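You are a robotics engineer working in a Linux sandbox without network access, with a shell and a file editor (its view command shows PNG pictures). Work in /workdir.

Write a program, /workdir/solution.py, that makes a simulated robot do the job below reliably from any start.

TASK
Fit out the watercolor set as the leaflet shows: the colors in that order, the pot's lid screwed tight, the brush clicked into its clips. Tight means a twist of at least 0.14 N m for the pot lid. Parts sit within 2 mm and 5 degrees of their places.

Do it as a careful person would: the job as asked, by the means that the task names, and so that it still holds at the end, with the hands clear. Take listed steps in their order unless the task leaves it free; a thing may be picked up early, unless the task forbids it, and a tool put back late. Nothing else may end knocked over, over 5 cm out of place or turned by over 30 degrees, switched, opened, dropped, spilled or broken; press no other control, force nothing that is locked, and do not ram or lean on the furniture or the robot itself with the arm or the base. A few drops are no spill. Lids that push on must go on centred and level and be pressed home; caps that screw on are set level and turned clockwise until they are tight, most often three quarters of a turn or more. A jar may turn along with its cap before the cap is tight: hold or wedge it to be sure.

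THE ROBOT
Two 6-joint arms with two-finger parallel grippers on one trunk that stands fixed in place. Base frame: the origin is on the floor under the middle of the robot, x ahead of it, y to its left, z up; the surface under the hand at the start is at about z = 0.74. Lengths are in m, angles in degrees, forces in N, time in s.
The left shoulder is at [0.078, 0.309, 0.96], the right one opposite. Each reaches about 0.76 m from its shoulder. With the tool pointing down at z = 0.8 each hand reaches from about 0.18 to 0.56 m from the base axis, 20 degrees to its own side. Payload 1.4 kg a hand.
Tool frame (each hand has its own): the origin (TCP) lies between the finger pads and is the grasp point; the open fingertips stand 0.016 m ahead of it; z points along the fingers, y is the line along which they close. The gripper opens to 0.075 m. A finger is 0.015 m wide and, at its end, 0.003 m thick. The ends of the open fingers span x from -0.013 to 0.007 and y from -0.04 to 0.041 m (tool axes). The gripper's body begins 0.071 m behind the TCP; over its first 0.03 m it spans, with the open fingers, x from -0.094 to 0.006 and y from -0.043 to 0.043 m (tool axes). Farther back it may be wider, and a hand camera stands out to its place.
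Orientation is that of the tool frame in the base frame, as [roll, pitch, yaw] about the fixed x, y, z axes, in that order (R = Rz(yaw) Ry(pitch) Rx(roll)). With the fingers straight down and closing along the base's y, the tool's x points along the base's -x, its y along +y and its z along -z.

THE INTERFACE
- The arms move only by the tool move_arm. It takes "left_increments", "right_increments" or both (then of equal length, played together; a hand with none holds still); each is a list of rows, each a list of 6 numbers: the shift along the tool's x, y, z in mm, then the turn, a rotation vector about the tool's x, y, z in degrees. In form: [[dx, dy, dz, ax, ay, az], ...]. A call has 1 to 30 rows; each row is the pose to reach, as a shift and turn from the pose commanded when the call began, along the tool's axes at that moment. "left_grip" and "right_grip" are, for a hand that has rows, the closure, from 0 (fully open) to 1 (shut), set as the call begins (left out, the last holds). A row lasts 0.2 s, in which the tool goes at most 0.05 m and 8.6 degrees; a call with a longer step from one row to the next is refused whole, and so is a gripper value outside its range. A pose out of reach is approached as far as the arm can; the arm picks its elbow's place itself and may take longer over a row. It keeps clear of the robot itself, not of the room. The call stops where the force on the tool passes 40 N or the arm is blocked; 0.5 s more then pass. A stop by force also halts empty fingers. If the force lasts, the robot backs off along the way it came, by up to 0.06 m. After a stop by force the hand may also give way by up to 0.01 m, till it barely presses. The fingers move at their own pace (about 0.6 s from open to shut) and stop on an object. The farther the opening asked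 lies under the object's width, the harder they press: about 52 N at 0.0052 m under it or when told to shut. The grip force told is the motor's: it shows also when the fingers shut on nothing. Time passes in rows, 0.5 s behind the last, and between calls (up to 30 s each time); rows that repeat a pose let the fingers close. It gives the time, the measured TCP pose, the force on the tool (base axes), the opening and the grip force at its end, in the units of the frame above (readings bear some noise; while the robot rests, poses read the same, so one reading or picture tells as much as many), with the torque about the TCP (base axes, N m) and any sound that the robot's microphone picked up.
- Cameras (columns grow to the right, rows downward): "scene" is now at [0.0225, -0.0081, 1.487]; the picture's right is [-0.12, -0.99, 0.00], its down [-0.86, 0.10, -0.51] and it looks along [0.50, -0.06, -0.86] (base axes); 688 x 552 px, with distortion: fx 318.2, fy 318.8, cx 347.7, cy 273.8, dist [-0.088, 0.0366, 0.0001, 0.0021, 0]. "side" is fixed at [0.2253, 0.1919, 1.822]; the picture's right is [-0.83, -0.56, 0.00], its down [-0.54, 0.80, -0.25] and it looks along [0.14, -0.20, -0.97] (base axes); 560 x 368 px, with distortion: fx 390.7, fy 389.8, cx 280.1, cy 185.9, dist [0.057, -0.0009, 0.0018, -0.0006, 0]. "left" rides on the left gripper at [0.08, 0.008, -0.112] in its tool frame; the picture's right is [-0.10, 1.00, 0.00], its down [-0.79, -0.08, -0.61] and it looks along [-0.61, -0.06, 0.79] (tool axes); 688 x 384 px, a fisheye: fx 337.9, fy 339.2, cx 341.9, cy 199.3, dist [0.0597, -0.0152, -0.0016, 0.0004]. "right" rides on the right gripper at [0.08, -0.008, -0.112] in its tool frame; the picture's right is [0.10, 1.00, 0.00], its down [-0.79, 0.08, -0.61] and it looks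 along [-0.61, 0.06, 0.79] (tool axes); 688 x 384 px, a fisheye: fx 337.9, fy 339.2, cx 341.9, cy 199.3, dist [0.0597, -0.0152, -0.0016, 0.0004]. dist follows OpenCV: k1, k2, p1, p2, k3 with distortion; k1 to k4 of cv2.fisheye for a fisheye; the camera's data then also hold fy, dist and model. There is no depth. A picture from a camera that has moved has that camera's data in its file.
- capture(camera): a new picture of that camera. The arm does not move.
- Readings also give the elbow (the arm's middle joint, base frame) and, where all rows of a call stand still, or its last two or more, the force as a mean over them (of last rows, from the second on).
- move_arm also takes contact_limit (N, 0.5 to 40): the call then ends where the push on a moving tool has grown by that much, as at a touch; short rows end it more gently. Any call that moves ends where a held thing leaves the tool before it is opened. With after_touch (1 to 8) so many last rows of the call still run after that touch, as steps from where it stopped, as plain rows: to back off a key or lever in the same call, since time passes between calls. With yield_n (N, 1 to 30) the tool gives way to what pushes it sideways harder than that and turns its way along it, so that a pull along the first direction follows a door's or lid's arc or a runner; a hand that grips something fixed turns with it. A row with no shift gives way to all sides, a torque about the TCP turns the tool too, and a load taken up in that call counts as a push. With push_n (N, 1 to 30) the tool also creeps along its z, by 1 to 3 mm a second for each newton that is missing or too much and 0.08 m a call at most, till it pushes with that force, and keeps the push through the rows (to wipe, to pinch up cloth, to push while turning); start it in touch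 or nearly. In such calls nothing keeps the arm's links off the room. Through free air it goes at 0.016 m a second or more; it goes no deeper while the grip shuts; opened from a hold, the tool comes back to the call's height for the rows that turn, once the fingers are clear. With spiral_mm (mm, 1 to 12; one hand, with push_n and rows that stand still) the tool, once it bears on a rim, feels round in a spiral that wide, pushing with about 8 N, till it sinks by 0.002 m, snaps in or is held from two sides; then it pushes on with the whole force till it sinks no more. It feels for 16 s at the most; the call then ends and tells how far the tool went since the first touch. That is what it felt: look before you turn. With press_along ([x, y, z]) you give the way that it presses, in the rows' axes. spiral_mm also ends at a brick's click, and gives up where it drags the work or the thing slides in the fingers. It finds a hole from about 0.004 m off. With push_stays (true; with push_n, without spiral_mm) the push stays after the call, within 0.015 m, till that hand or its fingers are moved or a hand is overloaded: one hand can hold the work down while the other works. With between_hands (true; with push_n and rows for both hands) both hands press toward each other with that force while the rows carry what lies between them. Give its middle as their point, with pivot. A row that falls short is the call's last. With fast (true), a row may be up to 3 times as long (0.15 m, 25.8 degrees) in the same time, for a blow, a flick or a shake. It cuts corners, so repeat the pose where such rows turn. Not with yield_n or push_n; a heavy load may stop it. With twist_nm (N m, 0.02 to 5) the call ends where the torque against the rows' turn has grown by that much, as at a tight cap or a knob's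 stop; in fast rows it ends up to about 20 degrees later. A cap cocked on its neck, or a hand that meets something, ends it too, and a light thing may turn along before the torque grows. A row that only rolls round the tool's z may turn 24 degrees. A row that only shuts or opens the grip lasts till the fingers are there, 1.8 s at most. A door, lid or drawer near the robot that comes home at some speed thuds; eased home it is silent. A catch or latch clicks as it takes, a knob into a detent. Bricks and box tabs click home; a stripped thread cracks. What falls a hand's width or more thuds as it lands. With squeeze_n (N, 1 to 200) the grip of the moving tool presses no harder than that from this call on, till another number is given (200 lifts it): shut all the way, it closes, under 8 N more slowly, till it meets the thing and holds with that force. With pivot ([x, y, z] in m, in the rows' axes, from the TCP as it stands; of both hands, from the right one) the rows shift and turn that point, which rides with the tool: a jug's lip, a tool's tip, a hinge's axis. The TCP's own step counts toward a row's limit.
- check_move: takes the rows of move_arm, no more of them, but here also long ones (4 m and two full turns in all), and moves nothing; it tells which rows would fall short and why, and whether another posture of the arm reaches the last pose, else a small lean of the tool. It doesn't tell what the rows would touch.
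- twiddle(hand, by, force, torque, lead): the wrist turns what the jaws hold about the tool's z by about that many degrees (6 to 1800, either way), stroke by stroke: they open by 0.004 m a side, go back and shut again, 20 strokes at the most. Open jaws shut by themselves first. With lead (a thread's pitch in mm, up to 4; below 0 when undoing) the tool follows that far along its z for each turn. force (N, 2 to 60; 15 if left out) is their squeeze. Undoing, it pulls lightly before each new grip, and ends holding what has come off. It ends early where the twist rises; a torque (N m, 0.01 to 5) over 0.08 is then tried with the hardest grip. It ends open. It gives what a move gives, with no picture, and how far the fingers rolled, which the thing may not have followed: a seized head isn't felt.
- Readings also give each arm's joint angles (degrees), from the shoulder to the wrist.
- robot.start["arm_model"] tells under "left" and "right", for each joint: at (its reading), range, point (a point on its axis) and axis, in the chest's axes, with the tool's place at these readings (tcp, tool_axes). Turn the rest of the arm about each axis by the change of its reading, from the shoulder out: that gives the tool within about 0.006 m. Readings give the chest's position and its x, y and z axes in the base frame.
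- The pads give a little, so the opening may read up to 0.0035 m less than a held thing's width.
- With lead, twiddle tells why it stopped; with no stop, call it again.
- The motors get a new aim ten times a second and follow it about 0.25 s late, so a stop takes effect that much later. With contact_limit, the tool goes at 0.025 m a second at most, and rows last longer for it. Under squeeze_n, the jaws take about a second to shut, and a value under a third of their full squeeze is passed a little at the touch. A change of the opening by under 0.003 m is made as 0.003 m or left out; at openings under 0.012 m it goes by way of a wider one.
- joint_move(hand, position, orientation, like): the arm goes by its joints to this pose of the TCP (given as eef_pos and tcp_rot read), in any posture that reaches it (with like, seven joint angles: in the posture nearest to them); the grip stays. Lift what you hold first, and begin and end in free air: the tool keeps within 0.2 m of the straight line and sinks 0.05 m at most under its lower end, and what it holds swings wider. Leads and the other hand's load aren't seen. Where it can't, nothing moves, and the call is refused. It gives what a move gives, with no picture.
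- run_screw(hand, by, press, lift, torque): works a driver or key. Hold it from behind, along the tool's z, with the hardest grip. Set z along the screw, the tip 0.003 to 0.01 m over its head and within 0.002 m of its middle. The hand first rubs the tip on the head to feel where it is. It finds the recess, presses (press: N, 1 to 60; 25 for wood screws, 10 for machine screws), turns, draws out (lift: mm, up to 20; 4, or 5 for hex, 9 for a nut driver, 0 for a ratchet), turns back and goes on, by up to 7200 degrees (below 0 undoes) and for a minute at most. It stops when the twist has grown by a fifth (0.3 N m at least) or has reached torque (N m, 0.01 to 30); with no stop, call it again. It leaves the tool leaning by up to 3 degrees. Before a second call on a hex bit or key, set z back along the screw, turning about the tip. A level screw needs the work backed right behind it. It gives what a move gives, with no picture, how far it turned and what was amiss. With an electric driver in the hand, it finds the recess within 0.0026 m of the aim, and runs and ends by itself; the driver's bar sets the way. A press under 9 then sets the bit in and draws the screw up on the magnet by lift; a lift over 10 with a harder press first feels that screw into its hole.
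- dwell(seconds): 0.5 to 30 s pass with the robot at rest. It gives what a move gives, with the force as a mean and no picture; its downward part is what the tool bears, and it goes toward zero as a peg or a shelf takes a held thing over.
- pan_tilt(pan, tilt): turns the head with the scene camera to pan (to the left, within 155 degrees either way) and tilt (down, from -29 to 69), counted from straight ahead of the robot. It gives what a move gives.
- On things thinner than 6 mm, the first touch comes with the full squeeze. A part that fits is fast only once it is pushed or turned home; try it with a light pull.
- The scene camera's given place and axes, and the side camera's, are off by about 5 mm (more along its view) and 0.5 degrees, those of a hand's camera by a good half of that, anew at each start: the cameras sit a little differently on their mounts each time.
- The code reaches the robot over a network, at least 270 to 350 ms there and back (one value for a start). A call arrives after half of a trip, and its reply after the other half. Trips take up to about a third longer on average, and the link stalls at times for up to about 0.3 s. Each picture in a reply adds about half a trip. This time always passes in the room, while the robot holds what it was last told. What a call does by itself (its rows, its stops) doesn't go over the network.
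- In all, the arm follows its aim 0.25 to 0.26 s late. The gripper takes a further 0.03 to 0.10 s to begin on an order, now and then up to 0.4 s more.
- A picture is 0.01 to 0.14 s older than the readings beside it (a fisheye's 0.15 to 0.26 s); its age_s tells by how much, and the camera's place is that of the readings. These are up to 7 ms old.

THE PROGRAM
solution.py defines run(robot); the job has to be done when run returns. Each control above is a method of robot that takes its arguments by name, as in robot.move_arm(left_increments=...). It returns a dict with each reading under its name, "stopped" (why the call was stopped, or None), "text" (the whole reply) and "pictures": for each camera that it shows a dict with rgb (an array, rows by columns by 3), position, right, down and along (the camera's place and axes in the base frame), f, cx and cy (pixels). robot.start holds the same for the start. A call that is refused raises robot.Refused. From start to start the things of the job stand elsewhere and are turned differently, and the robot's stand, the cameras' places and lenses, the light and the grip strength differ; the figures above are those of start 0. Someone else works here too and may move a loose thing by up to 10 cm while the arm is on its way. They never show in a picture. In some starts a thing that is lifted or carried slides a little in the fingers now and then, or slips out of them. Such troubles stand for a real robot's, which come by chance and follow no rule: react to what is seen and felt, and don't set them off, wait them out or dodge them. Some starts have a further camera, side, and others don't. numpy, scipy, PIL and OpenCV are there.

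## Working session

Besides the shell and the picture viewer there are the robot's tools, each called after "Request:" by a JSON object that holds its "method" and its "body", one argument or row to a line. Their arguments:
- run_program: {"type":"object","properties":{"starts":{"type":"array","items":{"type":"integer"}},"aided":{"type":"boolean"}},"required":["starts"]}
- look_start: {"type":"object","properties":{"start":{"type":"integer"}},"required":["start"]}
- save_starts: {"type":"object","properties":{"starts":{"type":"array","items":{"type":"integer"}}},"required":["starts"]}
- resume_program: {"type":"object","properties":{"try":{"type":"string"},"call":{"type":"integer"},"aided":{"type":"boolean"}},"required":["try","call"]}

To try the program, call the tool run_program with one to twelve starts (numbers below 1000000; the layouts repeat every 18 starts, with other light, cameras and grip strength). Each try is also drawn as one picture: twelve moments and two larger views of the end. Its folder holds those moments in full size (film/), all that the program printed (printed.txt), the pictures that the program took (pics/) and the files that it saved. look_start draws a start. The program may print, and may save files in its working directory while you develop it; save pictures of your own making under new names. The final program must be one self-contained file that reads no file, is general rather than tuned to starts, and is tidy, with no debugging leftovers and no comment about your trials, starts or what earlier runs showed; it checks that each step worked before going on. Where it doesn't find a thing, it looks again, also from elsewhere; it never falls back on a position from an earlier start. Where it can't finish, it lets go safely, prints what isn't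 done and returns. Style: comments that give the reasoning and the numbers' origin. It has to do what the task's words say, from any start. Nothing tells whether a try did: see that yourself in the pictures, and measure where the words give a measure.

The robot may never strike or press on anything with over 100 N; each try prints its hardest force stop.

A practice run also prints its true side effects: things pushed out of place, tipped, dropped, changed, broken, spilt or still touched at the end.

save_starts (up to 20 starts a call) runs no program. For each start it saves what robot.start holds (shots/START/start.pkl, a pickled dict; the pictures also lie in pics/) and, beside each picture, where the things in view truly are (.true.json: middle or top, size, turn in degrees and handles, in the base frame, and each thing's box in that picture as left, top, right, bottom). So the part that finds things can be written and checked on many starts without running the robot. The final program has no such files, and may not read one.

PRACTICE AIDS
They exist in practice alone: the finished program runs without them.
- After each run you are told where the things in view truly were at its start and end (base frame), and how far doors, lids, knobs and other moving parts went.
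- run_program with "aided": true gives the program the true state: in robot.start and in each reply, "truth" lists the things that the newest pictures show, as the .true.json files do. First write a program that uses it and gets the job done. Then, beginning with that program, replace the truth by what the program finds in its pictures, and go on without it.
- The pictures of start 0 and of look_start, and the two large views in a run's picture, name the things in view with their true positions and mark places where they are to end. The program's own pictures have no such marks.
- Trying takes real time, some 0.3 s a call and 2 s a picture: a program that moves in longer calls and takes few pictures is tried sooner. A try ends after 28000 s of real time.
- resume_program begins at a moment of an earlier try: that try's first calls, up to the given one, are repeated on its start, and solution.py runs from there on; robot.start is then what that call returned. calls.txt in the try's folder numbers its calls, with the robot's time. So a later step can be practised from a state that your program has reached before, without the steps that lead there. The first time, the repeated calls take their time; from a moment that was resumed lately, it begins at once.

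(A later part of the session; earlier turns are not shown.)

```bash
cd /workdir && cat src/p1_base.py src/p4b_parts.py
```

```text
from copy import copy
from functools import cached_property

import cv2
import numpy as np
from scipy.optimize import least_squares, linear_sum_assignment
from scipy.spatial import ConvexHull
from scipy.spatial.transform import Rotation

inv = np.linalg.inv
rad = np.radians
MM = 0.001
TABLE = 0.74                # the table's height; the calibration makes it exact
UP = np.array([0.0, 0.0, 1.0])
SIDE = {"left": 1, "right": -1}


def note(*words):
    pass


def show(*things):
    pass


def truth(*things):
    pass


def mark(*things):
    pass


class Trouble(Exception):
    """A step didn't work out. The hand is safe; the caller may look again and retry."""


# ----------------------------------------------------------------------------
# Rigid motions, as 4 x 4 matrices
# ----------------------------------------------------------------------------

def pose(rotation=None, position=(0, 0, 0)):
    T = np.eye(4)
    if rotation is not None:
        T[:3, :3] = rotation
    T[:3, 3] = position
    return T


def shift(x, y=None, z=None):
    return pose(None, x if y is None else (x, y, z))


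def shifts(offsets):
    T = np.tile(np.eye(4), np.shape(offsets)[:-1] + (1, 1))
    T[..., :3, 3] = offsets
    return T


def turn(axis, angle):
    """Turn about a coordinate axis (0, 1, 2) by an angle or an array of angles (radians)."""
    angle = np.asarray(angle, float)
    T = np.zeros(angle.shape + (4, 4))
    i, j = (axis + 1) % 3, (axis + 2) % 3
    T[..., axis, axis] = T[..., 3, 3] = 1
    T[..., i, i] = T[..., j, j] = np.cos(angle)
    T[..., j, i] = np.sin(angle)
    T[..., i, j] = -np.sin(angle)
    return T


def rx(degrees):
    return turn(0, rad(degrees))


def ry(degrees):
    return turn(1, rad(degrees))


def rz(degrees):
    return turn(2, rad(degrees))


def from_twist(v):
    """A pose from a shift and a rotation vector (or many from many)."""
    T = shifts(v[..., :3])
    T[..., :3, :3] = Rotation.from_rotvec(v[..., 3:]).as_matrix()
    return T


def to_twist(T):
    return np.concatenate([T[..., :3, 3], Rotation.from_matrix(T[..., :3, :3]).as_rotvec()], -1)


def adjoint(T):
    """Carries twists from a frame at T into the frame that T is given in."""
    R = T[:3, :3]
    return np.block([[R, np.cross(np.eye(3), T[:3, 3]) @ R], [np.zeros((3, 3)), R]])


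def apply(T, points):
    return np.asarray(points) @ np.swapaxes(T[..., :3, :3], -1, -2) + T[..., None, :3, 3].reshape(
        T.shape[:-2] + (1,) * (np.ndim(points) > 1) + (3,))


def unit(v):
    return v / (np.linalg.norm(v, axis=-1, keepdims=True) + 1e-12)


def about(point, T):
    """The motion T, taken about a point in place of the origin."""
    return shift(point) @ T @ shift(-np.asarray(point))


def heading(v):
    return np.degrees(np.arctan2(v[..., 1], v[..., 0]))


def angle_between(a, b):
    return np.degrees(np.arccos(np.clip(np.sum(unit(a) * unit(b), -1), -1, 1)))


def raised(T, height):
    return shift(0, 0, height) @ T


def sigmas(shift_mm, turn_deg):
    """Six standard deviations of a pose, from one or three of each kind."""
    return np.r_[np.broadcast_to(shift_mm, 3) * MM, rad(np.broadcast_to(turn_deg, 3))]


DOWN = pose(np.diag([-1.0, 1.0, -1.0]))     # fingers down, camera on the -x side


def hand_pose(position, yaw, pitch=0.0, roll=0.0):
    """Fingers down, then leaning by pitch toward the heading yaw, then rolled about their axis."""
    return shift(position) @ rz(yaw) @ ry(-pitch) @ DOWN @ rz(roll)


# ----------------------------------------------------------------------------
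# Pictures
# ----------------------------------------------------------------------------

class Picture:
    """A picture with its lens. `T` is the best estimate of the camera's pose."""

    def __init__(self, data):
        self.rgb = np.asarray(data["rgb"])[:, :, :3]
        self.height, self.width = self.rgb.shape[:2]
        u, _, v = np.linalg.svd(np.array([data["right"], data["down"], data["along"]], float).T)
        self.T = pose(u @ v, data["position"])
        self.K = np.array([[data["f"], 0, data["cx"]], [0, data.get("fy", data["f"]), data["cy"]], [0, 0, 1]], float)
        self.fisheye = data.get("model") == "fisheye"
        self.dist = np.array(data.get("dist", [0.0] * 5), float)
        self.smooth = cv2.GaussianBlur(self.rgb.astype(np.float32), (0, 0), 0.6)
        self.green = np.zeros(3)    # the table's tones in this camera
        self.robot = []             # (pose in the camera's frame, Solid) of the fingers
        self.border = np.zeros((self.height, self.width), np.uint8)     # 1 where the gripper's body shows

    def pixels(self, points):
        """Pixels of points given in the camera's frame."""
        x, y, z = points[..., 0], points[..., 1], points[..., 2]
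        k = self.dist
        if self.fisheye:
            r = np.hypot(x, y) + 1e-12
            theta = np.arctan2(r, z)
            t = np.minimum(theta * theta, 3.0)
            gain = theta * (1 + t * (k[0] + t * (k[1] + t * (k[2] + t * k[3])))) / r
            a, b = gain * x, gain * y
        else:
            z = np.maximum(z, 0.01)
            x, y = x / z, y / z
            t = np.minimum(x * x + y * y, 3.0)
            gain = 1 + t * (k[0] + t * (k[1] + t * k[4]))
            a = gain * x + 2 * k[2] * x * y + k[3] * (t + 2 * x * x)
            b = gain * y + 2 * k[3] * x * y + k[2] * (t + 2 * y * y)
        return np.stack([self.K[0, 0] * a + self.K[0, 2], self.K[1, 1] * b + self.K[1, 2]], -1)

    def project(self, points):
        """Pixels of points given in the base frame."""
        return self.pixels(apply(inv(self.T), points))

    def rays(self, pixels):
        """Directions in the base frame."""
        undistort = cv2.fisheye.undistortPoints if self.fisheye else cv2.undistortPoints
        flat = undistort(np.asarray(pixels, float).reshape(-1, 1, 2), self.K, self.dist).reshape(-1, 2)
        return unit(np.c_[flat, np.ones(len(flat))]) @ self.T[:3, :3].T

    def on_level(self, pixels, z):
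        """Where the pixels' rays meet the level z."""
        d = self.rays(pixels)
        return self.T[:3, 3] + d * ((z - self.T[2, 3]) / np.minimum(d[:, 2], -0.02))[:, None]

    def shows(self, pixels, margin=3):
        u, v = np.round(pixels[..., 0]).astype(int), np.round(pixels[..., 1]).astype(int)
        inside = (u >= margin) & (u < self.width - margin) & (v >= margin) & (v < self.height - margin)
        return inside & (self.border[np.clip(v, 0, self.height - 1), np.clip(u, 0, self.width - 1)] == 0)

    def worth(self, spots, T=None):
        """How well a hand's camera (where it was, or at T) shows each spot: 1 from 0.25 m straight above."""
        T = self.T if T is None else T
        pixels = self.pixels(apply(inv(T), spots))
        sight = T[:3, 3] - spots
        distance = np.linalg.norm(sight, axis=-1)
        in_view = self.shows(pixels, 20) & (sample(self.open_view, pixels) > 0.5)
        return in_view * sight[:, 2] / distance * 0.25 / np.maximum(distance, 0.2)

    @cached_property
    def open_view(self):
        """1 at the pixels that don't show the gripper."""
        mask = self.border.copy()
        for T, solid in self.robot:
            self.cover(apply(T, solid.outline), mask, grow=3)
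        return (mask == 0).astype(np.float32)

    def tones_at(self, pixels):
        return tones(sample(self.smooth, pixels)) - self.green

    @cached_property
    def grain(self):
        """Edge strength (0 to 1) times the cosine and sine of twice its direction, for each pixel."""
        light = np.log(cv2.GaussianBlur(self.smooth, (0, 0), 0.8) + 15)
        gx, gy = (cv2.Sobel(light, cv2.CV_32F, dx, 1 - dx) / 8 for dx in (1, 0))
        xx, yy, xy = (gx * gx).sum(2), (gy * gy).sum(2), (gx * gy).sum(2)
        return np.dstack([xx - yy, 2 * xy]) / (xx + yy + 0.05 ** 2)[..., None]

    def cover(self, points, mask, grow=0):
        """Marks the convex hull of points (camera's frame) in a mask."""
        hull = cv2.convexHull(np.round(np.clip(self.pixels(points), -2000, 2000) * 8).astype(np.int32))
        cv2.fillConvexPoly(mask, hull, 1, shift=3)
        if grow:
            cv2.polylines(mask, [hull], True, 1, 2 * grow, shift=3)
        return mask


def tones(rgb):
    """Log red over green, log green over blue and log lightness. Shadows hardly change the first two."""
    light = np.log(np.maximum(rgb, 0) + 3.0)
    return np.stack([light[..., 0] - light[..., 1], light[..., 1] - light[..., 2], light.mean(-1)], -1)


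def sample(image, pixels, method=cv2.INTER_LINEAR):
    """The image's values at pixels (any shape, last axis u, v)."""
    flat = pixels.reshape(-1, 2).astype(np.float32)
    count = len(flat)
    grid = np.resize(flat, (count // 512 + 1, 512, 2))      # remap wants a 2-D map of modest size
    values = cv2.remap(image, grid, None, method, borderMode=cv2.BORDER_REPLICATE)
    return values.reshape(-1, *image.shape[2:])[:count].reshape(pixels.shape[:-1] + image.shape[2:])
# ----------------------------------------------------------------------------
# The loose parts
# ----------------------------------------------------------------------------

# Tones over those of the table's green, as the hand cameras show them.
WARM = {"yellow": (0.38, 1.5, -0.05), "orange": (0.84, 0.8, -0.15), "red": (1.42, -0.12, -0.38), "pink": (0.87, -0.51, 0.2)}
COOL = {"purple": (0.62, -0.93, -0.15), "blue": (-0.27, -0.84, -0.33), "green": (-0.57, 0.46, -0.5), "brown": (0.62, 0.25, -0.5)}
GREY, BLACK, PALE_BLUE = (0.19, -0.14, 0.0), (0.2, -0.18, -0.75), (0.01, -0.22, 0.0)
TEAL, BOARD, BEECH = (-0.5, -0.11, -0.5), (0.44, 0.13, -0.05), (0.35, 0.17, 0.28)


def tone_match(found, tone):
    """1 where the tones found are those asked for, falling to 0. Strong colours vary more, and
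    shadows darken more than gloss brightens."""
    tone = np.asarray(tone)
    width = np.hypot(0.075, 0.25 * np.linalg.norm(tone[..., :2] - GREY[:2], axis=-1))
    red, yellow, light = np.moveaxis(found - tone, -1, 0)
    return np.exp(-0.5 * ((red ** 2 + yellow ** 2) / width ** 2 + (light / np.where(light < 0, 0.7, 0.45)) ** 2))


def coat(tone, r, z, half=None):
    """Spots of a tone round a wall at the height z, or over a face there if r is negative (mm)."""
    points, out = Shape.ring(r if half else abs(r), half, 7)
    normals = out if r >= 0 else 0 * out + UP * (1 if z > 0 else -1)
    return np.hstack([(points + UP * z) * MM, normals, np.tile(tone, (len(points), 1))])


def leaning(*tilts):
    return np.array([rz(way) @ rx(tilt) @ rz(-way) for tilt in tilts for way in range(0, 360, 45)])


def spun(poses, step, turn_deg=360):
    """The poses, turned about the vertical in steps."""
    return (rz(np.arange(0, turn_deg, step))[:, None] @ poses).reshape(-1, 4, 4)


class Part:
    """A loose thing. T is its pose, or None while it isn't known. paint lists spots with their normals
    and tones, its own colour first. lying lists the ways it may lie, each as poses and their odds."""

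    def __init__(self, name, shape, paint, lying, grasps, spin_deg, squeeze=30):
        self.name, self.shape, self.paint, self.lying = name, shape, np.vstack(paint), lying
        self.grasps, self.symmetries, self.squeeze = grasps, rz(np.arange(0, 360, spin_deg)), squeeze
        self.resting = np.concatenate([poses for poses, _ in lying if np.abs(poses[0, 2, :3]).max() > 0.999])
        self.corners = np.vstack([solid.corners for solid in shape.solids])
        self.middle = (self.corners.min(0) + self.corners.max(0)) / 2
        self.radius = np.linalg.norm(self.corners - self.middle, axis=1).max()
        self.round = spin_deg < 180
        self.T = None
        self.last_seen = None       # where it was when it was last seen or held
        self.seat = None            # its pose in the block's frame, once it is in its place

    @property
    def centre(self):
        return apply(self.T, self.middle)

    def colouring(self, poses, picture):
        """For each of many poses, how well the picture has the part's colours where they belong."""
        seen = inv(picture.T) @ poses
        points, normals, tone = self.paint[:, :3], self.paint[:, 3:6], self.paint[:, 6:]
        facing = np.clip((unit(inv(seen)[:, None, :3, 3] - points) * normals).sum(-1), 0, 1)
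        pixels = picture.pixels(apply(seen, points))
        facing = facing * picture.shows(pixels) * sample(picture.open_view, pixels)
        match, own = tone_match(picture.tones_at(pixels), tone), (tone == tone[0]).all(1)
        return np.sqrt(np.prod([(weight * match).sum(-1) / (weight.sum(-1) + 0.3) for weight in (facing, facing * own)], 0))

    def fit(self, T, pictures, prior=None, **options):
        """A Fit, with its merit by edges and colours: about 0.6 and more if the part is there."""
        fit = Fit(self.shape, T, pictures, prior or loosely(T, 10, 20), **options)
        colours = [self.colouring(fit.T[None], picture)[0] for picture in pictures]
        fit.merit = np.sqrt(fit.support * np.mean(colours))
        fit.last_merit = np.sqrt(fit.hits[-1][0] / (fit.hits[-1][1] + 3) * colours[-1])
        return fit

    def score(self, poses, pictures):
        return sum(self.colouring(poses, picture) + 2 * likeness(self.shape, poses, picture, 1.5, 3) for picture in pictures)

    def refine(self, poses, pictures, **options):
        """The best fit near any of the poses. Those that score best are shaken up, less each round,
        and the best of all is fitted."""
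        size = np.r_[np.maximum(np.ptp(self.corners, axis=0) / 6, 3 * MM), rad([4, 4, 4])]
        chance = np.random.default_rng(0)
        for scale in (1, 0.7, 0.45, 0.25):
            tries = np.resize(poses, (max(400, 3 * len(poses)), 4, 4))
            shakes = from_twist(chance.normal(size=(len(tries), 6)) * size * scale)
            poses = np.concatenate([poses, tries @ about(self.middle, shakes)])
            poses = poses[np.argsort(-self.score(poses, pictures[:3]))[:25]]
        return self.fit(poses[0], pictures, radii=(5, 4, 3, 2, 2), **options)

    def search(self, spot, pictures, ground, **options):
        """The best fit of the part in any way that it may lie near a spot."""
        levels = np.unique(ground.under(spot + grid(*[(-self.radius, 0, self.radius)] * 2, [0]), 0).round(3))
        levels = levels[levels < TABLE + 0.04] if levels[0] < TABLE + 0.04 else np.array([TABLE])
        best = None
        for poses, odds in self.lying:
            if best is not None and best.merit > 0.8 * odds:
                break
            poses = poses @ shift(-self.middle)
            poses = shifts(spot * (1, 1, 0) - apply(poses, self.corners)[..., 2].min(1)[:, None] * UP) @ poses
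            fit = self.refine((shifts(levels[:, None] * UP)[:, None] @ poses).reshape(-1, 4, 4), pictures, **options)
            fit.merit *= odds
            best = fit if best is None or fit.merit > best.merit else best
        return best

    def spun_like(self, T, other):
        """Of the poses that look like T, the one that is spun most like the other."""
        R = inv(T) @ other
        spin = np.degrees(np.arctan2(R[1, 0] - R[0, 1], R[0, 0] + R[1, 1]))
        return T @ rz(spin if self.round else 180 * round(spin / 180))

    def squared(self, T):
        """A fitted pose without its noise: a round part on its side is spun till its y is level, and a
        tilt that moves no corner by more than 1.5 mm is taken out."""
        if self.round and abs(T[2, 2]) < 0.7:
            T = T @ rz(np.degrees(np.arctan2(T[2, 1], T[2, 0])))
        k = np.abs(T[2, :3]).argmax()
        upright = T[:3, k] * np.sign(T[2, k])
        flat = about(apply(T, self.middle), from_twist(np.r_[0, 0, 0, np.cross(upright, UP)])) @ T
        return flat if np.abs(apply(flat, self.corners) - apply(T, self.corners))[:, 2].max() < 1.5 * MM else T

    def lies(self, T, ground):
        """Notes where the part is. A fit may be a few millimetres low, but the part isn't in the table."""
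        T = self.squared(T)
        corners = apply(T, self.corners)
        floor = min(ground.under(corners, 0).min(), TABLE + BLOCK_FLOOR * MM)
        self.T, self.seat = raised(T, max(floor - corners[:, 2].min(), 0)), None
        self.last_seen = self.centre


FLAT = np.eye(4)[None]
POT_LYING = [(FLAT, 1), (spun(rx(90), 10), 1), (leaning(15), 1), (rx([180]), 0.8)]


def make_rack():
    return Part("rack", RACK, [coat(GREY, r, 12, (52, 18)) for r in (-2, -12)],
                [(spun(FLAT, 10, 180), 1), (spun(leaning(13), 10, 180), 1)], RACK_GRASPS, 180)


def make_cake(colour, tone):
    half = (9.2, 14.6)
    paint = [coat(tone, -3, 13.3, half), coat(tone, -7, 13.3, half), coat(tone, 0, 10.8, half),
             coat(GREY, 0, 4, half), coat(GREY, -4, 0, half)]
    lying = [(spun(FLAT, 12, 180), 1), (spun(leaning(17), 15, 180), 1), (spun(leaning(33), 15, 180), 1),
             (spun(ry(90), 12), 1), (spun(rx(90), 12), 0.9), (spun(rx(180), 12, 180), 0.85)]
    return Part(colour + " cake", CAKE, paint, lying, CAKE_GRASPS, 180)


def make_pot():
    paint = [coat(PALE_BLUE, r, z) for r, z in ((19, 6), (19, 18), (19, 30), (-15, 45), (-8, 45), (-12, 0))]
    return Part("pot", POT, paint, POT_LYING, POT_GRASPS, 10)


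def make_lid():
    paint = [coat(BLACK, r, z) for r, z in ((21.5, 6), (-18, 12), (-8, 12), (-18, 0))]
    return Part("lid", LID, paint, [(FLAT, 1), (leaning(15), 1)], LID_GRASPS, 10)


def make_jar():
    paint = [coat(BLACK, r, LID_DOWN + z) for r, z in ((21.5, 6), (-18, 12), (-8, 12))]
    paint += [coat(PALE_BLUE, r, z) for r, z in ((19, 8), (19, 18), (-12, 0))]
    return Part("closed pot", JAR, paint, POT_LYING, JAR_GRASPS, 10, 200)


def make_dish():
    paint = [coat(GREY, r, z) for r, z in ((22, 9), (-20, 16), (-8, 10))]
    return Part("dish", DISH, paint, [(FLAT, 1), (leaning(15), 1)], DISH_GRASPS, 10)


def make_brush():
    paint = [coat(TEAL, 4, z) for z in range(-45, 46, 10)] + [coat(GREY, 3, z) for z in (55, 63)]
    return Part("brush", BRUSH, paint, [(spun(rx(90), 5), 1)], BRUSH_GRASPS, 10, 200)


def table_green(pictures):
    """The table's tones in one camera's pictures: the greenest large share of what they show."""
    spots = grid(np.arange(0.25, 0.65, 0.01), np.arange(-0.4, 0.4, 0.01), [TABLE])
    found = np.vstack([tones(sample(p.smooth, p.project(spots[p.worth(spots) > 0.3]))) for p in pictures])
    return np.median(found[found[:, 0] < np.percentile(found[:, 0], 30)], 0)


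def plan_view(pictures, level):
    """The tones of the terrain's cells, from the pictures that show each best; NaN where none does."""
    spots = grid(Terrain.XS, Terrain.YS, [level])
    total, weights = np.zeros((len(spots), 3)), np.zeros(len(spots))
    for picture in pictures:
        near = np.flatnonzero(np.linalg.norm(spots - picture.T[:3, 3], axis=1) < 0.5)
        weight = picture.worth(spots[near]) ** 4
        total[near] += weight[:, None] * picture.tones_at(picture.project(spots[near]))
        weights[near] += weight
    return (total / np.where(weights > 0.15 ** 4, weights, np.nan)[:, None]).reshape(len(Terrain.XS), -1, 3)


def peaks(image, width, count):
    """The spots on the table where an image over the terrain's cells, blurred by width, is strongest."""
    image = cv2.GaussianBlur(np.nan_to_num(image).astype(np.float32), (0, 0), width / Terrain.CELL)
    i, j = np.nonzero((image == cv2.dilate(image, np.ones((13, 13), np.uint8))) & (image > 0.03))
    best = np.argsort(-image[i, j])[:count]
    return np.c_[Terrain.XS[i[best]], Terrain.YS[j[best]], 0 * best + TABLE]


def opened(mask, size):
    """The mask without whatever is narrower than size."""
    cells = int(size / Terrain.CELL) | 1
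    return cv2.morphologyEx(mask.astype(np.uint8), cv2.MORPH_OPEN, cv2.getStructuringElement(cv2.MORPH_ELLIPSE, (cells, cells)))


def table_top(plan):
    """The cells of the table's top, which is convex."""
    green = opened(tone_match(plan * (1, 1, 0.3), np.zeros(3)) > 0.7, 24 * MM)
    _, patches, stats, _ = cv2.connectedComponentsWithStats(green)
    large = np.isin(patches, 1 + np.flatnonzero(stats[1:, cv2.CC_STAT_AREA] * Terrain.CELL ** 2 > 0.005))
    return cv2.fillConvexPoly(np.zeros_like(green), cv2.convexHull(cv2.findNonZero(large.astype(np.uint8))), 1) > 0


def boards_in(plan, free):
    """The brown boards, 8 mm thick, that lie on the free cells."""
    brown = opened(free & (tone_match(plan * (1, 1, 0.3), BOARD) > 0.5), 26 * MM)
    count, patches, stats, _ = cv2.connectedComponentsWithStats(brown)
    boards = []
    for k in 1 + np.flatnonzero(stats[1:, cv2.CC_STAT_AREA] * Terrain.CELL ** 2 > 0.012):
        (j, i), size, angle = cv2.minAreaRect(cv2.findNonZero((patches == k).astype(np.uint8)))
        T = shift(Terrain.XS[0] + i * Terrain.CELL, Terrain.YS[0] + j * Terrain.CELL, TABLE) @ rz(-angle)
        y, x = (np.array(size) + 1.5) * Terrain.CELL / MM / 2
        boards.append((T, [box((-x, x), (-y, y), (0, 8))]))
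    return boards


def locate(parts, pictures, ground, free):
    """Looks on the free cells for those of the parts whose place isn't known: first where their colours
    show, then at anything unexplained, and last on top of the other parts."""
    plan = np.where(free[..., None], plan_view(pictures, TABLE + 0.017), np.nan)
    odd = 1 - np.max([tone_match(plan * (1, 1, 0.6), tone) for tone in (np.zeros(3), BOARD, BEECH)], 0)
    for by_colour, on_others in ((True, False), (False, False), (True, True)):
        for part in parts:
            if part.T is not None:
                continue
            known = [other for other in parts if other.T is not None]
            taken = Terrain()
            for other in [] if on_others else known:
                taken.add(other.T, other.shape.solids)
            signs = odd * (taken.grown_by(8 * MM) < TABLE + MM) * (tone_match(plan, part.paint[0, 6:]) if by_colour else 1)
            best = None
            for spot in peaks(signs, min(part.radius / 3, 10 * MM), 6):
                worth = np.array([picture.worth(spot[None] + 0.015 * UP)[0] for picture in pictures])
                views = [pictures[i] for i in np.argsort(-worth)[:5] if worth[i] >= 0.25 * worth.max()]
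                fit = part.search(spot, views, ground, wobble=sigmas(1.5, 0.3))
                if any(other.shape.solids[0].holds(apply(inv(other.T) @ fit.T, part.middle)) for other in known):
                    continue
                best = fit if best is None or fit.merit > best.merit else best
                if best.merit > 0.53:
                    break
            note("locate", part.name, best and best.merit, best and best.T[:3, 3] / MM)
            if best is not None and best.merit > 0.45:
                part.lies(best.T, ground)
```

```bash
cd /workdir && cat src/p6_arm.py src/p7_terrain.py src/p7b_plan.py
```

```text
# ----------------------------------------------------------------------------
# An arm: where it truly is, and how to get it somewhere in spite of soft joints
# ----------------------------------------------------------------------------

class Arm:
    """Poses given to an arm are true poses of the hand (the frame of its fingers) in the base frame.
    q is what the joints read, aim what they were last told."""

    # Measured on the joints, in degrees: how far they trail their aim through friction, how far the
    # link trails the motor through play, and how far it bends for each N m of its own weight.
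    FRICTION = rad([0.2, 0.85, 0.5, 0.55, 0.55, 0.42])
    PLAY = rad([0.15, 0.03, 0, 0, 0.06, 0.04])
    BENDING = rad([0, 0, 0, 0.5, 0.7, 0])
    # The joints' stiffness in N m a radian: the force readings over how far the joints trail.
    STIFFNESS = np.array([80, 80, 80, 20, 10, 10])
    # How far off the arm's foot, its joints' zeros and the fingers' seat may be.
    DOUBT = np.r_[sigmas((15, 10, 4), (0.3, 0.4, 1.0)), rad([0.5, 0.4, 0.5, 2.5, 2.5, 2.5]), sigmas((0.6, 0.5, 1.2), 0.15)]
    # Under its own weight the whole arm leans back and the shoulder gives.
    USUAL = np.r_[0, 0, -2 * MM, rad([0, -0.7, 0]), rad([0, 0.7, 0, 0, 0, 0]), -1.4 * MM, 0, -1.8 * MM, 0, 0, 0]

    def __init__(self, robot, name):
        self.robot, self.name, self.side = robot, name, SIDE[name]
        self.kin = Kinematics(robot.start["arm_model"][name], np.array(robot.start["chest position"]))
        # The camera's pose in the hand's frame, as the robot's data give it until the fingers are seen.
        u, _, v = np.linalg.svd([[-0.0977 * self.side, -0.787, -0.6092],
                                 [0.9952, -0.0772 * self.side, -0.0599 * self.side], [0, -0.6121, 0.7907]])
        self.lens = pose(u @ v, (0.08, 0.008 * self.side, -0.1123))
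        self.errors = self.USUAL
        self.way = np.zeros(6)      # the direction in which each joint last moved
        self.q = None
        self.note(robot.start)
        self.aim = self.q
        self.lag = np.array([self.FRICTION, self.FRICTION])     # as last seen, turning back and forth
        self.run = np.zeros(6)      # how far each joint has been driven since it last turned round
        self.green = np.zeros(3)    # the table's tones in its camera
        self.picture = None
        self.astray = False         # after a stop the robot picks an aim of its own

    # -- where the hand is

    def note(self, reply):
        R = Rotation.from_euler("xyz", reply[self.name + "_tcp_rot"], degrees=True).as_matrix()
        q = self.kin.inverse(pose(R, reply[self.name + "_eef_pos"]))
        if np.isnan(q).any():
            q = rad(np.delete(reply[self.name + "_joint angles"], 2))
        if self.q is not None:
            self.way = np.clip(self.way + (q - self.q) / rad(0.15), -1, 1)
        self.q, self.opening = q, reply[self.name + "_opening"]

    def flex(self, q, way, errors):
        """What the links' true angles have over the readings."""
        frames = self.kin.frames(q)
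        weight = apply(frames[-1], (-0.044, 0, -0.1))        # the gripper's kilogram
        torque = np.zeros(np.shape(q))
        for joint, axis in ((3, 1), (4, 2)):
            lever = weight - frames[joint][..., :3, 3] + 0.4 * (frames[4] - frames[joint])[..., :3, 3]
            torque[..., joint] = (np.cross(lever, -9.81 * UP) * frames[joint][..., :3, axis]).sum(-1)
        return errors[6:12] - self.PLAY * way + self.BENDING * torque * self.kin.sign

    def hand_at(self, q, way=0, errors=None):
        errors = self.errors if errors is None else errors
        foot = about(self.kin.foot, from_twist(errors[:6]))
        return foot @ self.kin.forward(q + self.flex(q, way, errors)) @ from_twist(errors[12:])

    @property
    def hand(self):
        return self.hand_at(self.q, self.way)

    def joints_for(self, hand):
        """The readings at which the hand is at a pose (or at each of many); NaN if out of reach."""
        foot = about(self.kin.foot, from_twist(self.errors[:6]))
        links = self.kin.inverse(inv(foot) @ hand @ inv(from_twist(self.errors[12:])))
        return links - self.flex(links - self.errors[6:12], 0, self.errors)

    def calibrate(self, sightings):
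        """Fits the errors to (readings, ways, camera's pose, its covariance) from several postures.
        Returns what is left of each, in standard deviations."""
        q, way, seen, spread = (np.array(column) for column in zip(*sightings))
        whiten = np.linalg.cholesky(inv(2 * spread + np.diag(sigmas(0.45, 0.1) ** 2)))

        def left_over(x):
            twists = [to_twist(T) for T in inv(seen) @ self.hand_at(q, way, self.USUAL + x * self.DOUBT) @ self.lens]
            return np.einsum("nij,ni->nj", whiten, twists)

        x = least_squares(lambda x: np.r_[left_over(x).ravel(), x], np.zeros(18), loss="soft_l1", f_scale=2).x
        self.errors = self.USUAL + x * self.DOUBT
        return np.sqrt((left_over(x) ** 2).mean(1))

    def look(self):
        """A picture from the hand's camera. It is up to 0.26 s old, so the arm must have come to rest."""
        self.picture = Picture(self.robot.capture(camera=self.name)["pictures"][self.name])
        self.picture.T, self.picture.green = self.hand @ self.lens, self.green
        self.picture.border[292:, 150:540] = 1
        return self.view(self.opening)

    def view(self, opening):
        """The last picture, with the fingers reckoned at an opening."""
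        picture = copy(self.picture)
        picture.robot = [(inv(self.lens) @ shift(0, side * opening / 2, 0), solid)
                         for side, solids in FINGER_SOLIDS.items() for solid in solids]
        return picture

    # -- moving

    def send(self, aims, opening=None, **options):
        """Plays joint aims as rows. Rows count from the last aim, so that is tracked here."""
        aims = np.array(aims)
        for part in np.array_split(aims, (len(aims) - 1) // 20 + 1):
            steps = inv(self.kin.forward(self.aim)) @ self.kin.forward(part)
            options[self.name + "_increments"] = [(to_twist(T) / sigmas(1, 1)).tolist() for T in steps]
            if opening is not None:
                options[self.name + "_grip"] = float(np.clip(1 - opening / 0.075, 0, 1))
            try:
                reply = self.robot.move_arm(**options)
            except self.robot.Refused as refusal:
                raise Trouble(str(refusal)) from None
            self.aim = part[-1]
            self.note(reply)
            self.reply = reply
            if reply["stopped"] or any("out of reach" in key for key in reply):
                note(self.name, "stopped:", reply["stopped"], [key for key in reply if "out of reach" in key])
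                self.aim, self.astray = self.q, True
                raise Trouble("the arm was stopped")
        return reply

    def rows(self, aims, pace=1.0):
        """Fills a path of joint aims out to rows of at most pace times 35 mm and 7 degrees, which
        start and end gently."""
        corners = np.vstack([self.aim, aims])
        places = np.linspace(0, len(corners) - 1, 12 * len(corners))
        fine = np.stack([np.interp(places, np.arange(len(corners)), column) for column in corners.T], 1)
        T = self.kin.forward(fine)
        steps = np.array([to_twist(step) for step in inv(T[:-1]) @ T[1:]])
        effort = np.maximum(np.linalg.norm(steps[:, :3], axis=1) / 0.035, np.linalg.norm(steps[:, 3:], axis=1) / rad(7))
        effort = np.r_[0, np.cumsum(np.maximum(effort, 1e-6))] / pace
        count = int(np.ceil(effort[-1] + 1.5))
        speed = np.minimum(1, 0.35 * np.minimum(np.arange(1, count + 1), np.arange(count, 0, -1)))
        speed = speed if speed.sum() >= effort[-1] else np.r_[speed[:count // 2], 1, speed[count // 2:]]
        marks = np.cumsum(speed) / speed.sum() * effort[-1]
        return np.stack([np.interp(marks, effort, column) for column in fine.T], 1)

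    def leads(self, path):
        """Aims that bring the joints along a path: each runs ahead by its friction."""
        aims, last, lead = [], self.q, self.aim - self.q
        self.run = np.zeros(6)
        for q in path:
            gap = np.where(np.abs(q - last) > rad(0.07), q - last, 0)
            self.run = np.where(gap * self.run < 0, 0, self.run) + gap
            lead = np.where(gap > 0, self.lag[1], np.where(gap < 0, -self.lag[0], lead))
            last = last + gap
            aims.append(last + lead)
        return np.array(aims)

    def learn(self, trust):
        """Notes, after a move through free air, how far the joints that had a run-up trail their aim."""
        for row, way in enumerate((-1, 1)):
            trail = np.clip(way * (self.aim - self.q), -self.FRICTION, 2.5 * self.FRICTION)
            self.lag[row] += trust * (way * self.run > rad(0.5)) * (trail - self.lag[row])

    def swing(self, path, pace=1.0, **options):
        """Along a path of joint angles, through free air."""
        path = np.array(path)
        rows = self.rows(np.vstack([path[:-1], self.leads(path)[-1]]), pace)
        self.send(np.vstack([rows, rows[-1]]), **options)
        self.learn(0.35)

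    def press(self, poses, force):
        """Through the poses, bearing down with a force: the aim lies beyond by what the joints give."""
        path = self.joints_for(np.array(poses))
        aims = [q + self.kin.jacobian(q).T @ np.r_[-force * UP, 0, 0, 0] / self.STIFFNESS for q in path]
        return self.send(self.rows(aims, 0.5))

    def glide(self, *poses, step=6 * MM, **options):
        """In straight lines through the poses, by about a step to a row."""
        line = [self.hand]
        for target in poses:
            twist = to_twist(inv(line[-1]) @ target)
            count = int(np.hypot(np.linalg.norm(twist[:3]), 0.05 * np.linalg.norm(twist[3:])) / step) + 1
            line += list(line[-1] @ from_twist(np.arange(1, count + 1)[:, None] / count * twist))
        path = self.joints_for(np.array(line[1:]))
        if (self.kin.room(path) < -4).any():
            raise Trouble("out of reach")
        # The path is that of the links, which trail the motors by the play.
        links = np.vstack([self.q - self.PLAY * self.way, path])
        ways = [self.way]
        for gap in np.diff(links, axis=0):
            ways.append(np.where(np.abs(gap) > rad(0.03), np.sign(gap), ways[-1]))
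        aims = self.leads(path + self.PLAY * ways[1:])
        return self.send(np.vstack([aims, aims[-1]]), **options)

    def settle(self, target, way, sideways, lengthways):
        """Comes to a pose from the direction `way`. The joints stick and then jump by half a degree, so a
        miss can't be made up from rest: the hand backs off and comes again, knowing how they trail."""
        for _ in range(4):
            self.glide(shift(way * 0.014) @ target, target, step=5 * MM)
            self.learn(0.9)
            miss = (self.hand - target)[:3, 3]
            note("settle", miss / MM)
            if np.linalg.norm(miss - way * (miss @ way)) < sideways and abs(miss @ way) < lengthways:
                break

    def grip(self, opening, **options):
        """Moves the fingers. Their jolt would set off a joint that still strains toward its aim, so
        first the aim is taken back to the middle of the band in which friction holds the joints."""
        self.send([self.q + (self.lag[1] - self.lag[0]) / 2])
        self.send([self.aim], opening, **options)

    def restart(self, q):
        """Goes to a posture by the robot's own joint move, which makes the aim known for certain."""
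        T = self.kin.forward(q)
        angles = Rotation.from_matrix(T[:3, :3]).as_euler("xyz", degrees=True)
        try:
            self.note(self.robot.joint_move(hand=self.name, position=T[:3, 3].tolist(), orientation=angles.tolist()))
        except self.robot.Refused as refusal:
            raise Trouble(str(refusal)) from None
        self.aim, self.astray = q, False
# ----------------------------------------------------------------------------
# What is in the way
# ----------------------------------------------------------------------------

TALLEST = 0.06      # the pot on a board, and 6 mm to spare


def hand_points(opening, side):
    """Points on the fingertips, and points on the rest of the gripper and its camera."""
    tips, body = [], []
    for z in (15.85, 13, 10, 6, 2, -3, -9, -16, -25, -37, -50, -62):
        back, thickness = (np.interp(-z, -FINGER[:, 0], FINGER[:, k]) for k in (1, 2))
        half = opening / MM / 2 + np.array([0, thickness])
        across = np.linspace(back, 7, 5 if z > -20 else 7)
        (tips if z > -20 else body).append(grid(across, np.r_[half, -half], [z]))
    body.append(grid(np.linspace(-94, 6, 7), np.linspace(-56, 56, 8), [-71, -101]))
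    body.append(grid([-80, -44, -8], [-36, 0, 36], [-135, -170]))
    body.append(np.array([88, 8 * side, -122]) + apply(ry(-37.7), grid(*[[-14, 0, 14]] * 3)))
    body.append(grid([20, 40, 60], [0], [-125]))
    return np.vstack(tips) * MM, np.vstack(body) * MM


class Terrain:
    """The height of whatever stands on each spot of the table."""

    CELL = 2 * MM
    XS, YS = np.arange(0.0, 1.0, CELL), np.arange(-0.8, 0.8, CELL)

    def __init__(self, heights=None):
        self.heights = np.full((len(self.XS), len(self.YS)), TABLE, np.float32) if heights is None else heights.copy()
        self.grown = {}

    def cells(self, points):
        return (points[..., :2] - (self.XS[0], self.YS[0])) / self.CELL

    def add(self, T, solids):
        for solid in solids:
            corners = apply(T, solid.corners)
            mask = np.zeros(self.heights.shape, np.uint8)
            cv2.fillConvexPoly(mask, cv2.convexHull(np.round(self.cells(corners)[:, ::-1] * 8).astype(np.int32)), 1, shift=3)
            self.heights[mask > 0] = np.maximum(self.heights[mask > 0], corners[:, 2].max())
        self.grown = {}
        return self

    def grown_by(self, margin):
        """The greatest height within margin of each cell."""
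        size = 2 * int(round(margin / self.CELL)) + 1
        if size not in self.grown:
            self.grown[size] = cv2.dilate(self.heights, cv2.getStructuringElement(cv2.MORPH_ELLIPSE, (size, size)))
        return self.grown[size]

    def under(self, points, margin):
        i, j = np.moveaxis(np.round(self.cells(np.nan_to_num(points))).astype(int), -1, 0)
        return self.grown_by(margin)[np.clip(i, 0, len(self.XS) - 1), np.clip(j, 0, len(self.YS) - 1)]

    def clearance(self, poses, points, margin):
        """How high the points, carried by each pose, stay over everything within margin."""
        placed = apply(poses, points)
        return (placed[..., 2] - self.under(placed, margin)).min(-1)


def furnishings(picture):
    """The leaflet, the wall and the shirts: large patches in the head's picture that are neither green
    nor wood. Seen from above and the front, each such patch covers the thing's foot."""
    terrain = Terrain()
    spots = grid(Terrain.XS, Terrain.YS, [TABLE])
    plan = tones(sample(picture.smooth, picture.project(spots))).reshape(len(Terrain.XS), -1, 3)
    plan = plan - np.median(plan[plan[..., 0] < np.percentile(plan[..., 0], 10)], 0)
    yellow = (plan[..., 0] > 0.15) & (plan[..., 1] > 0.5)
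    green = cv2.morphologyEx((plan[..., 0] < 0.07).astype(np.uint8), cv2.MORPH_OPEN, np.ones((15, 15), np.uint8))
    _, patches, stats, _ = cv2.connectedComponentsWithStats(green * (plan[..., 2] > -0.9))
    large = np.isin(patches, 1 + np.flatnonzero(stats[1:, cv2.CC_STAT_AREA] > 0.1 * stats[1:, cv2.CC_STAT_AREA].max()))
    top = cv2.fillConvexPoly(np.zeros_like(green), cv2.convexHull(cv2.findNonZero(large.astype(np.uint8))), 1)
    pale = (plan[..., 0] > 0.08) & (plan[..., 1] < 0.02) & (Terrain.XS[:, None] > 0.55) & (top > 0)
    for mask, height in ((yellow, 0.07), (pale, 0.35)):
        thick = cv2.morphologyEx(mask.astype(np.uint8), cv2.MORPH_OPEN, np.ones((3, 3), np.uint8))
        outlines, _ = cv2.findContours(thick, cv2.RETR_EXTERNAL, cv2.CHAIN_APPROX_SIMPLE)
        filled = cv2.drawContours(np.zeros_like(thick), outlines, -1, 1, -1)
        filled = cv2.morphologyEx(filled, cv2.MORPH_CLOSE, np.ones((9, 9), np.uint8))
        large = cv2.morphologyEx(filled, cv2.MORPH_OPEN, cv2.getStructuringElement(cv2.MORPH_ELLIPSE, (31, 31)))
        terrain.heights[large > 0] = TABLE + height
    return terrain


def clear_of_robot(poses, points):
    """How far the points stay from the robot's own platform, mast and shoulders."""
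    x, y, z = np.moveaxis(apply(poses, points), -1, 0)
    return np.min([np.maximum(x - 0.17, z - 0.86), np.hypot(x, y) - 0.09, np.hypot(x - 0.06, np.abs(y) - 0.3) - 0.07], 0).min(-1)


def route(arm, goal, terrain, load=None, height=12 * MM):
    """A path of joint angles from where the arm is to a pose, lifted as far as it takes to keep
    the hand and its load that height over everything on the way."""
    points = np.vstack([*hand_points(arm.opening, arm.side), *([] if load is None else [load])])
    ends = np.array([arm.hand, goal])
    allowed = np.minimum(terrain.clearance(ends, points, 8 * MM) - MM, height)
    # Things may have been moved since they were seen, so a long way leads over the tallest of them.
    floor = TABLE + TALLEST * (np.linalg.norm((ends[1] - ends[0])[:2, 3]) > 0.11)
    for lift in (0, 0.015, 0.03, 0.045, 0.06, 0.08, 0.1, 0.13, 0.17):
        level = ends[:, 2, 3].min() + lift
        over = shifts(np.maximum(level - ends[:, 2, 3], 0)[:, None] * UP) @ ends
        down = arm.joints_for(shifts(np.linspace(1, 0, 4)[:, None] * (over[1] - goal)[:3, 3]) @ goal)
        up = arm.joints_for(shifts(np.linspace(0, 1, 4)[:, None] * (over[0] - ends[0])[:3, 3]) @ ends[0])
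        across = up[-1] + np.linspace(0, 1, 40)[:, None] * (down[0] - up[-1])
        if np.isnan(across).any() or arm.kin.room(down).min() < -3:
            continue
        poses = arm.hand_at(across)
        if apply(poses, points)[..., 2].min() < floor:
            continue
        # Close to either end the hand may be as low as it is there.
        away = np.array([np.linalg.norm(apply(poses, points) - apply(T, points), axis=-1).max(-1) for T in over])
        needed = np.minimum(height, (allowed[:, None] + np.maximum(away - 4 * MM, 0)).min(0))
        if (terrain.clearance(poses, points, 8 * MM) >= needed).all() and clear_of_robot(poses, points).min() > -0.01:
            return np.vstack([up[1:], across[4:-1:5], down])
    raise Trouble("the %s arm has no way there" % arm.name)
# ----------------------------------------------------------------------------
# Choosing the arm, the grasp and the way
# ----------------------------------------------------------------------------

def approach(hand):
    """The way in which a hand comes to a part: from above, square to the line on which it closes."""
    return unit(UP - hand[..., :3, 1] * hand[..., 2, 1, None])


def effort(arm, hands, opening, terrain, give=0.0):
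    """How awkward each of many poses of the hand is, with these fingers; infinite if it can't be had.
    The fingertips may dip into the terrain by `give`."""
    cost = np.full(len(hands), np.inf)
    able = np.flatnonzero((hands[:, 2, 2] < -0.45) & (np.abs(hands[:, 2, 1]) < 0.65))
    room = np.min([arm.kin.room(arm.joints_for(shifts(approach(hands[able]) * height) @ hands[able]))
                   for height in (0, 0.04)], 0)
    able, room = able[room > 2], room[room > 2]
    hands = hands[able]
    tips, body = hand_points(opening, arm.side)
    lifted = raised(hands, give)
    free = (terrain.clearance(lifted, tips, 2 * MM) > 0.5 * MM) & (terrain.clearance(hands, body, 4 * MM) > 3 * MM)
    free &= clear_of_robot(hands, body) > 0.01
    cramped = (terrain.clearance(lifted, tips, 6 * MM) < 0.5 * MM) + 2.0 * (terrain.clearance(hands, body, 14 * MM) < 10 * MM)
    # The camera sees the fingertips' surroundings best from steeply above.
    grazing = angle_between(hands[:, :3, :3] @ (arm.lens[:3, 3] - (0, 0, 0.012)), UP)
    awkward = ((np.maximum(grazing - 30, 0) / 30) ** 2 + (angle_between(hands[:, :3, 2], -UP) / 45) ** 2
               + (hands[:, 2, 1] / 0.3) ** 2 + (np.maximum(15 - room, 0) / 8) ** 2 + cramped)
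    cost[able[free]] = awkward[free]
    return cost


def efforts(arms, part, grasps, poses, terrain, placing):
    """The effort for each arm, grasp, pose of the part and symmetry."""
    looks = (poses[:, None] @ part.symmetries).reshape(-1, 4, 4)
    costs = [[effort(arm, looks @ grasp.hand, grasp.loose if placing else grasp.wide, terrain, 2 * MM * placing)
              for grasp in grasps] for arm in arms]
    return np.reshape(costs, (len(arms), len(grasps), len(poses), -1))


class Transfer:
    """An arm takes a part, which lies at `start` as the grasp sees it, and sets it down at `end`.
    `last` tells whether that is the goal; `held` is the part's pose in the hand's frame."""

    def __init__(self, part, arm, grasp, start, end, last, cost):
        self.part, self.arm, self.grasp, self.start, self.end = part, arm, grasp, start, end
        self.last, self.cost = last, cost
        self.held = inv(grasp.hand)


NO_STOPS = np.zeros((0, 4, 4))


def first_transfer(arms, part, grasps, stops, goal, terrain):
    """The first transfer on the cheapest way from where the part lies to the goal, with up to three of
    the stops on the way for a new grasp. None if there is no way. Fitting a part in wants an easy
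    posture most, taking it less, and setting it down on the table least."""
    starts, ends = np.concatenate([part.T[None], stops]), np.concatenate([stops, goal[None]])
    taking = 0.6 * efforts(arms, part, grasps, starts, terrain, False)
    placing = efforts(arms, part, grasps, ends, terrain, True) + np.reshape([grasp.cost for grasp in grasps], (-1, 1, 1))
    placing[:, :, :-1] *= 0.3
    to_go = np.r_[np.full(len(stops), np.inf), 0]
    for _ in range(3):
        onward = (placing.min(-1) + to_go).min(-1)
        to_go[:-1] = 2.5 + (taking[:, :, 1:].min(-1) + onward[..., None]).min((0, 1))
    total = taking[:, :, :1].min(-1) + placing.min(-1) + to_go
    a, g, k = np.unravel_index(total.argmin(), total.shape)
    if np.isinf(total.min()):
        return None
    return Transfer(part, arms[a], grasps[g], part.T @ part.symmetries[taking[a, g, 0].argmin()],
                    ends[k] @ part.symmetries[placing[a, g, k].argmin()], k == len(stops), total.min())


def footprint(part):
    """Points that fill the part's bounding box, about 8 mm apart."""
    low, high = part.corners.min(0), part.corners.max(0)
    return grid(*[np.linspace(a, b, int((b - a) / (8 * MM)) + 2) for a, b in zip(low, high)])


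def free_places(part, ways, terrain, top, count):
    """Up to count poses in which the part lies in one of the ways on a flat, free spot of the table or
    of a board, 15 mm from anything else and from any edge. Those near the table's middle go first."""
    ways = ways @ shift(-part.middle)
    ways = shifts(-apply(ways, part.corners)[..., 2].min(1)[:, None] * UP) @ ways
    spots = grid(np.arange(0.24, 0.62, 0.025), np.arange(-0.35, 0.36, 0.025), [0])
    poses = (shifts(spots)[:, None] @ ways).reshape(-1, 4, 4)
    points = apply(poses, footprint(part))
    high = terrain.under(points, 15 * MM).max(1)
    low = -Terrain(-terrain.heights * top).under(points, 15 * MM).max(1)
    poses = (shifts(high[:, None] * UP) @ poses)[(high - low < MM) & (high < TABLE + 0.01)]
    far = np.linalg.norm(poses[:, :2, 3] - (0.38, 0), axis=1) + np.random.default_rng(0).uniform(0, 0.3, len(poses))
    return poses[np.argsort(far)[:count]]


def pulling(arm, part, terrain, top):
    """How to draw a part that lies too far off toward an arm with the shut fingertips on its top: how
    near that brings it, the hand's pose and the pull. None if the arm can't."""
    corners = apply(part.T, part.corners)
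    # A long part is drawn by its nearer end, so that it swings round to point at the arm.
    spots = apply(part.T, part.middle + np.outer((-1, 1), np.maximum(np.ptp(part.corners, axis=0) / 2 - 0.028, 0)))
    spot = np.r_[min(spots, key=lambda p: np.linalg.norm(p - arm.kin.foot))[:2], corners[:, 2].max()]
    yaw, pitch, roll = grid(heading(spot - arm.kin.foot) + np.arange(-30, 31, 10), np.arange(20, 69, 3), np.arange(-105, 106, 15)).T
    hands = hand_pose((0, 0, 0), yaw, pitch, roll)
    tips, body = hand_points(0, arm.side)
    placed = apply(hands, tips)
    hands[:, :3, 3] = spot - placed[np.arange(len(hands)), placed[..., 2].argmin(1)]
    hands = hands[(arm.kin.room(arm.joints_for(hands)) > 0) & (terrain.clearance(hands, body, 4 * MM) > 4 * MM)]
    edge = Terrain(np.where(top, terrain.heights, 1))
    best = None
    for way, length in grid(np.arange(0, 360, 15), (0.03, 0.05, 0.07, 0.1, 0.13)) if len(hands) else []:
        pull = rz(way)[:3, 0] * length
        left = max(np.linalg.norm((spot + pull - arm.kin.foot)[:2]), 0.57) + 0.1 * length
        steps = shifts(np.linspace(0.2, 1, 5)[:, None] * pull)
        if best is not None and left >= best[0]:
            continue
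        if edge.under(apply(steps @ part.T, footprint(part)), 4 * MM).max() > corners[:, 2].min() + 4 * MM:
            continue
        room = np.minimum(arm.kin.room(arm.joints_for(hands)), arm.kin.room(arm.joints_for(steps[-1] @ hands)))
        clear = np.min([terrain.clearance(step @ hands, body, 4 * MM) for step in np.r_[FLAT, steps]], 0)
        ease = np.minimum(room, (clear - 4 * MM) / MM)
        if ease.max() > 0:
            best = left, hands[ease.argmax()], pull
    return best
```

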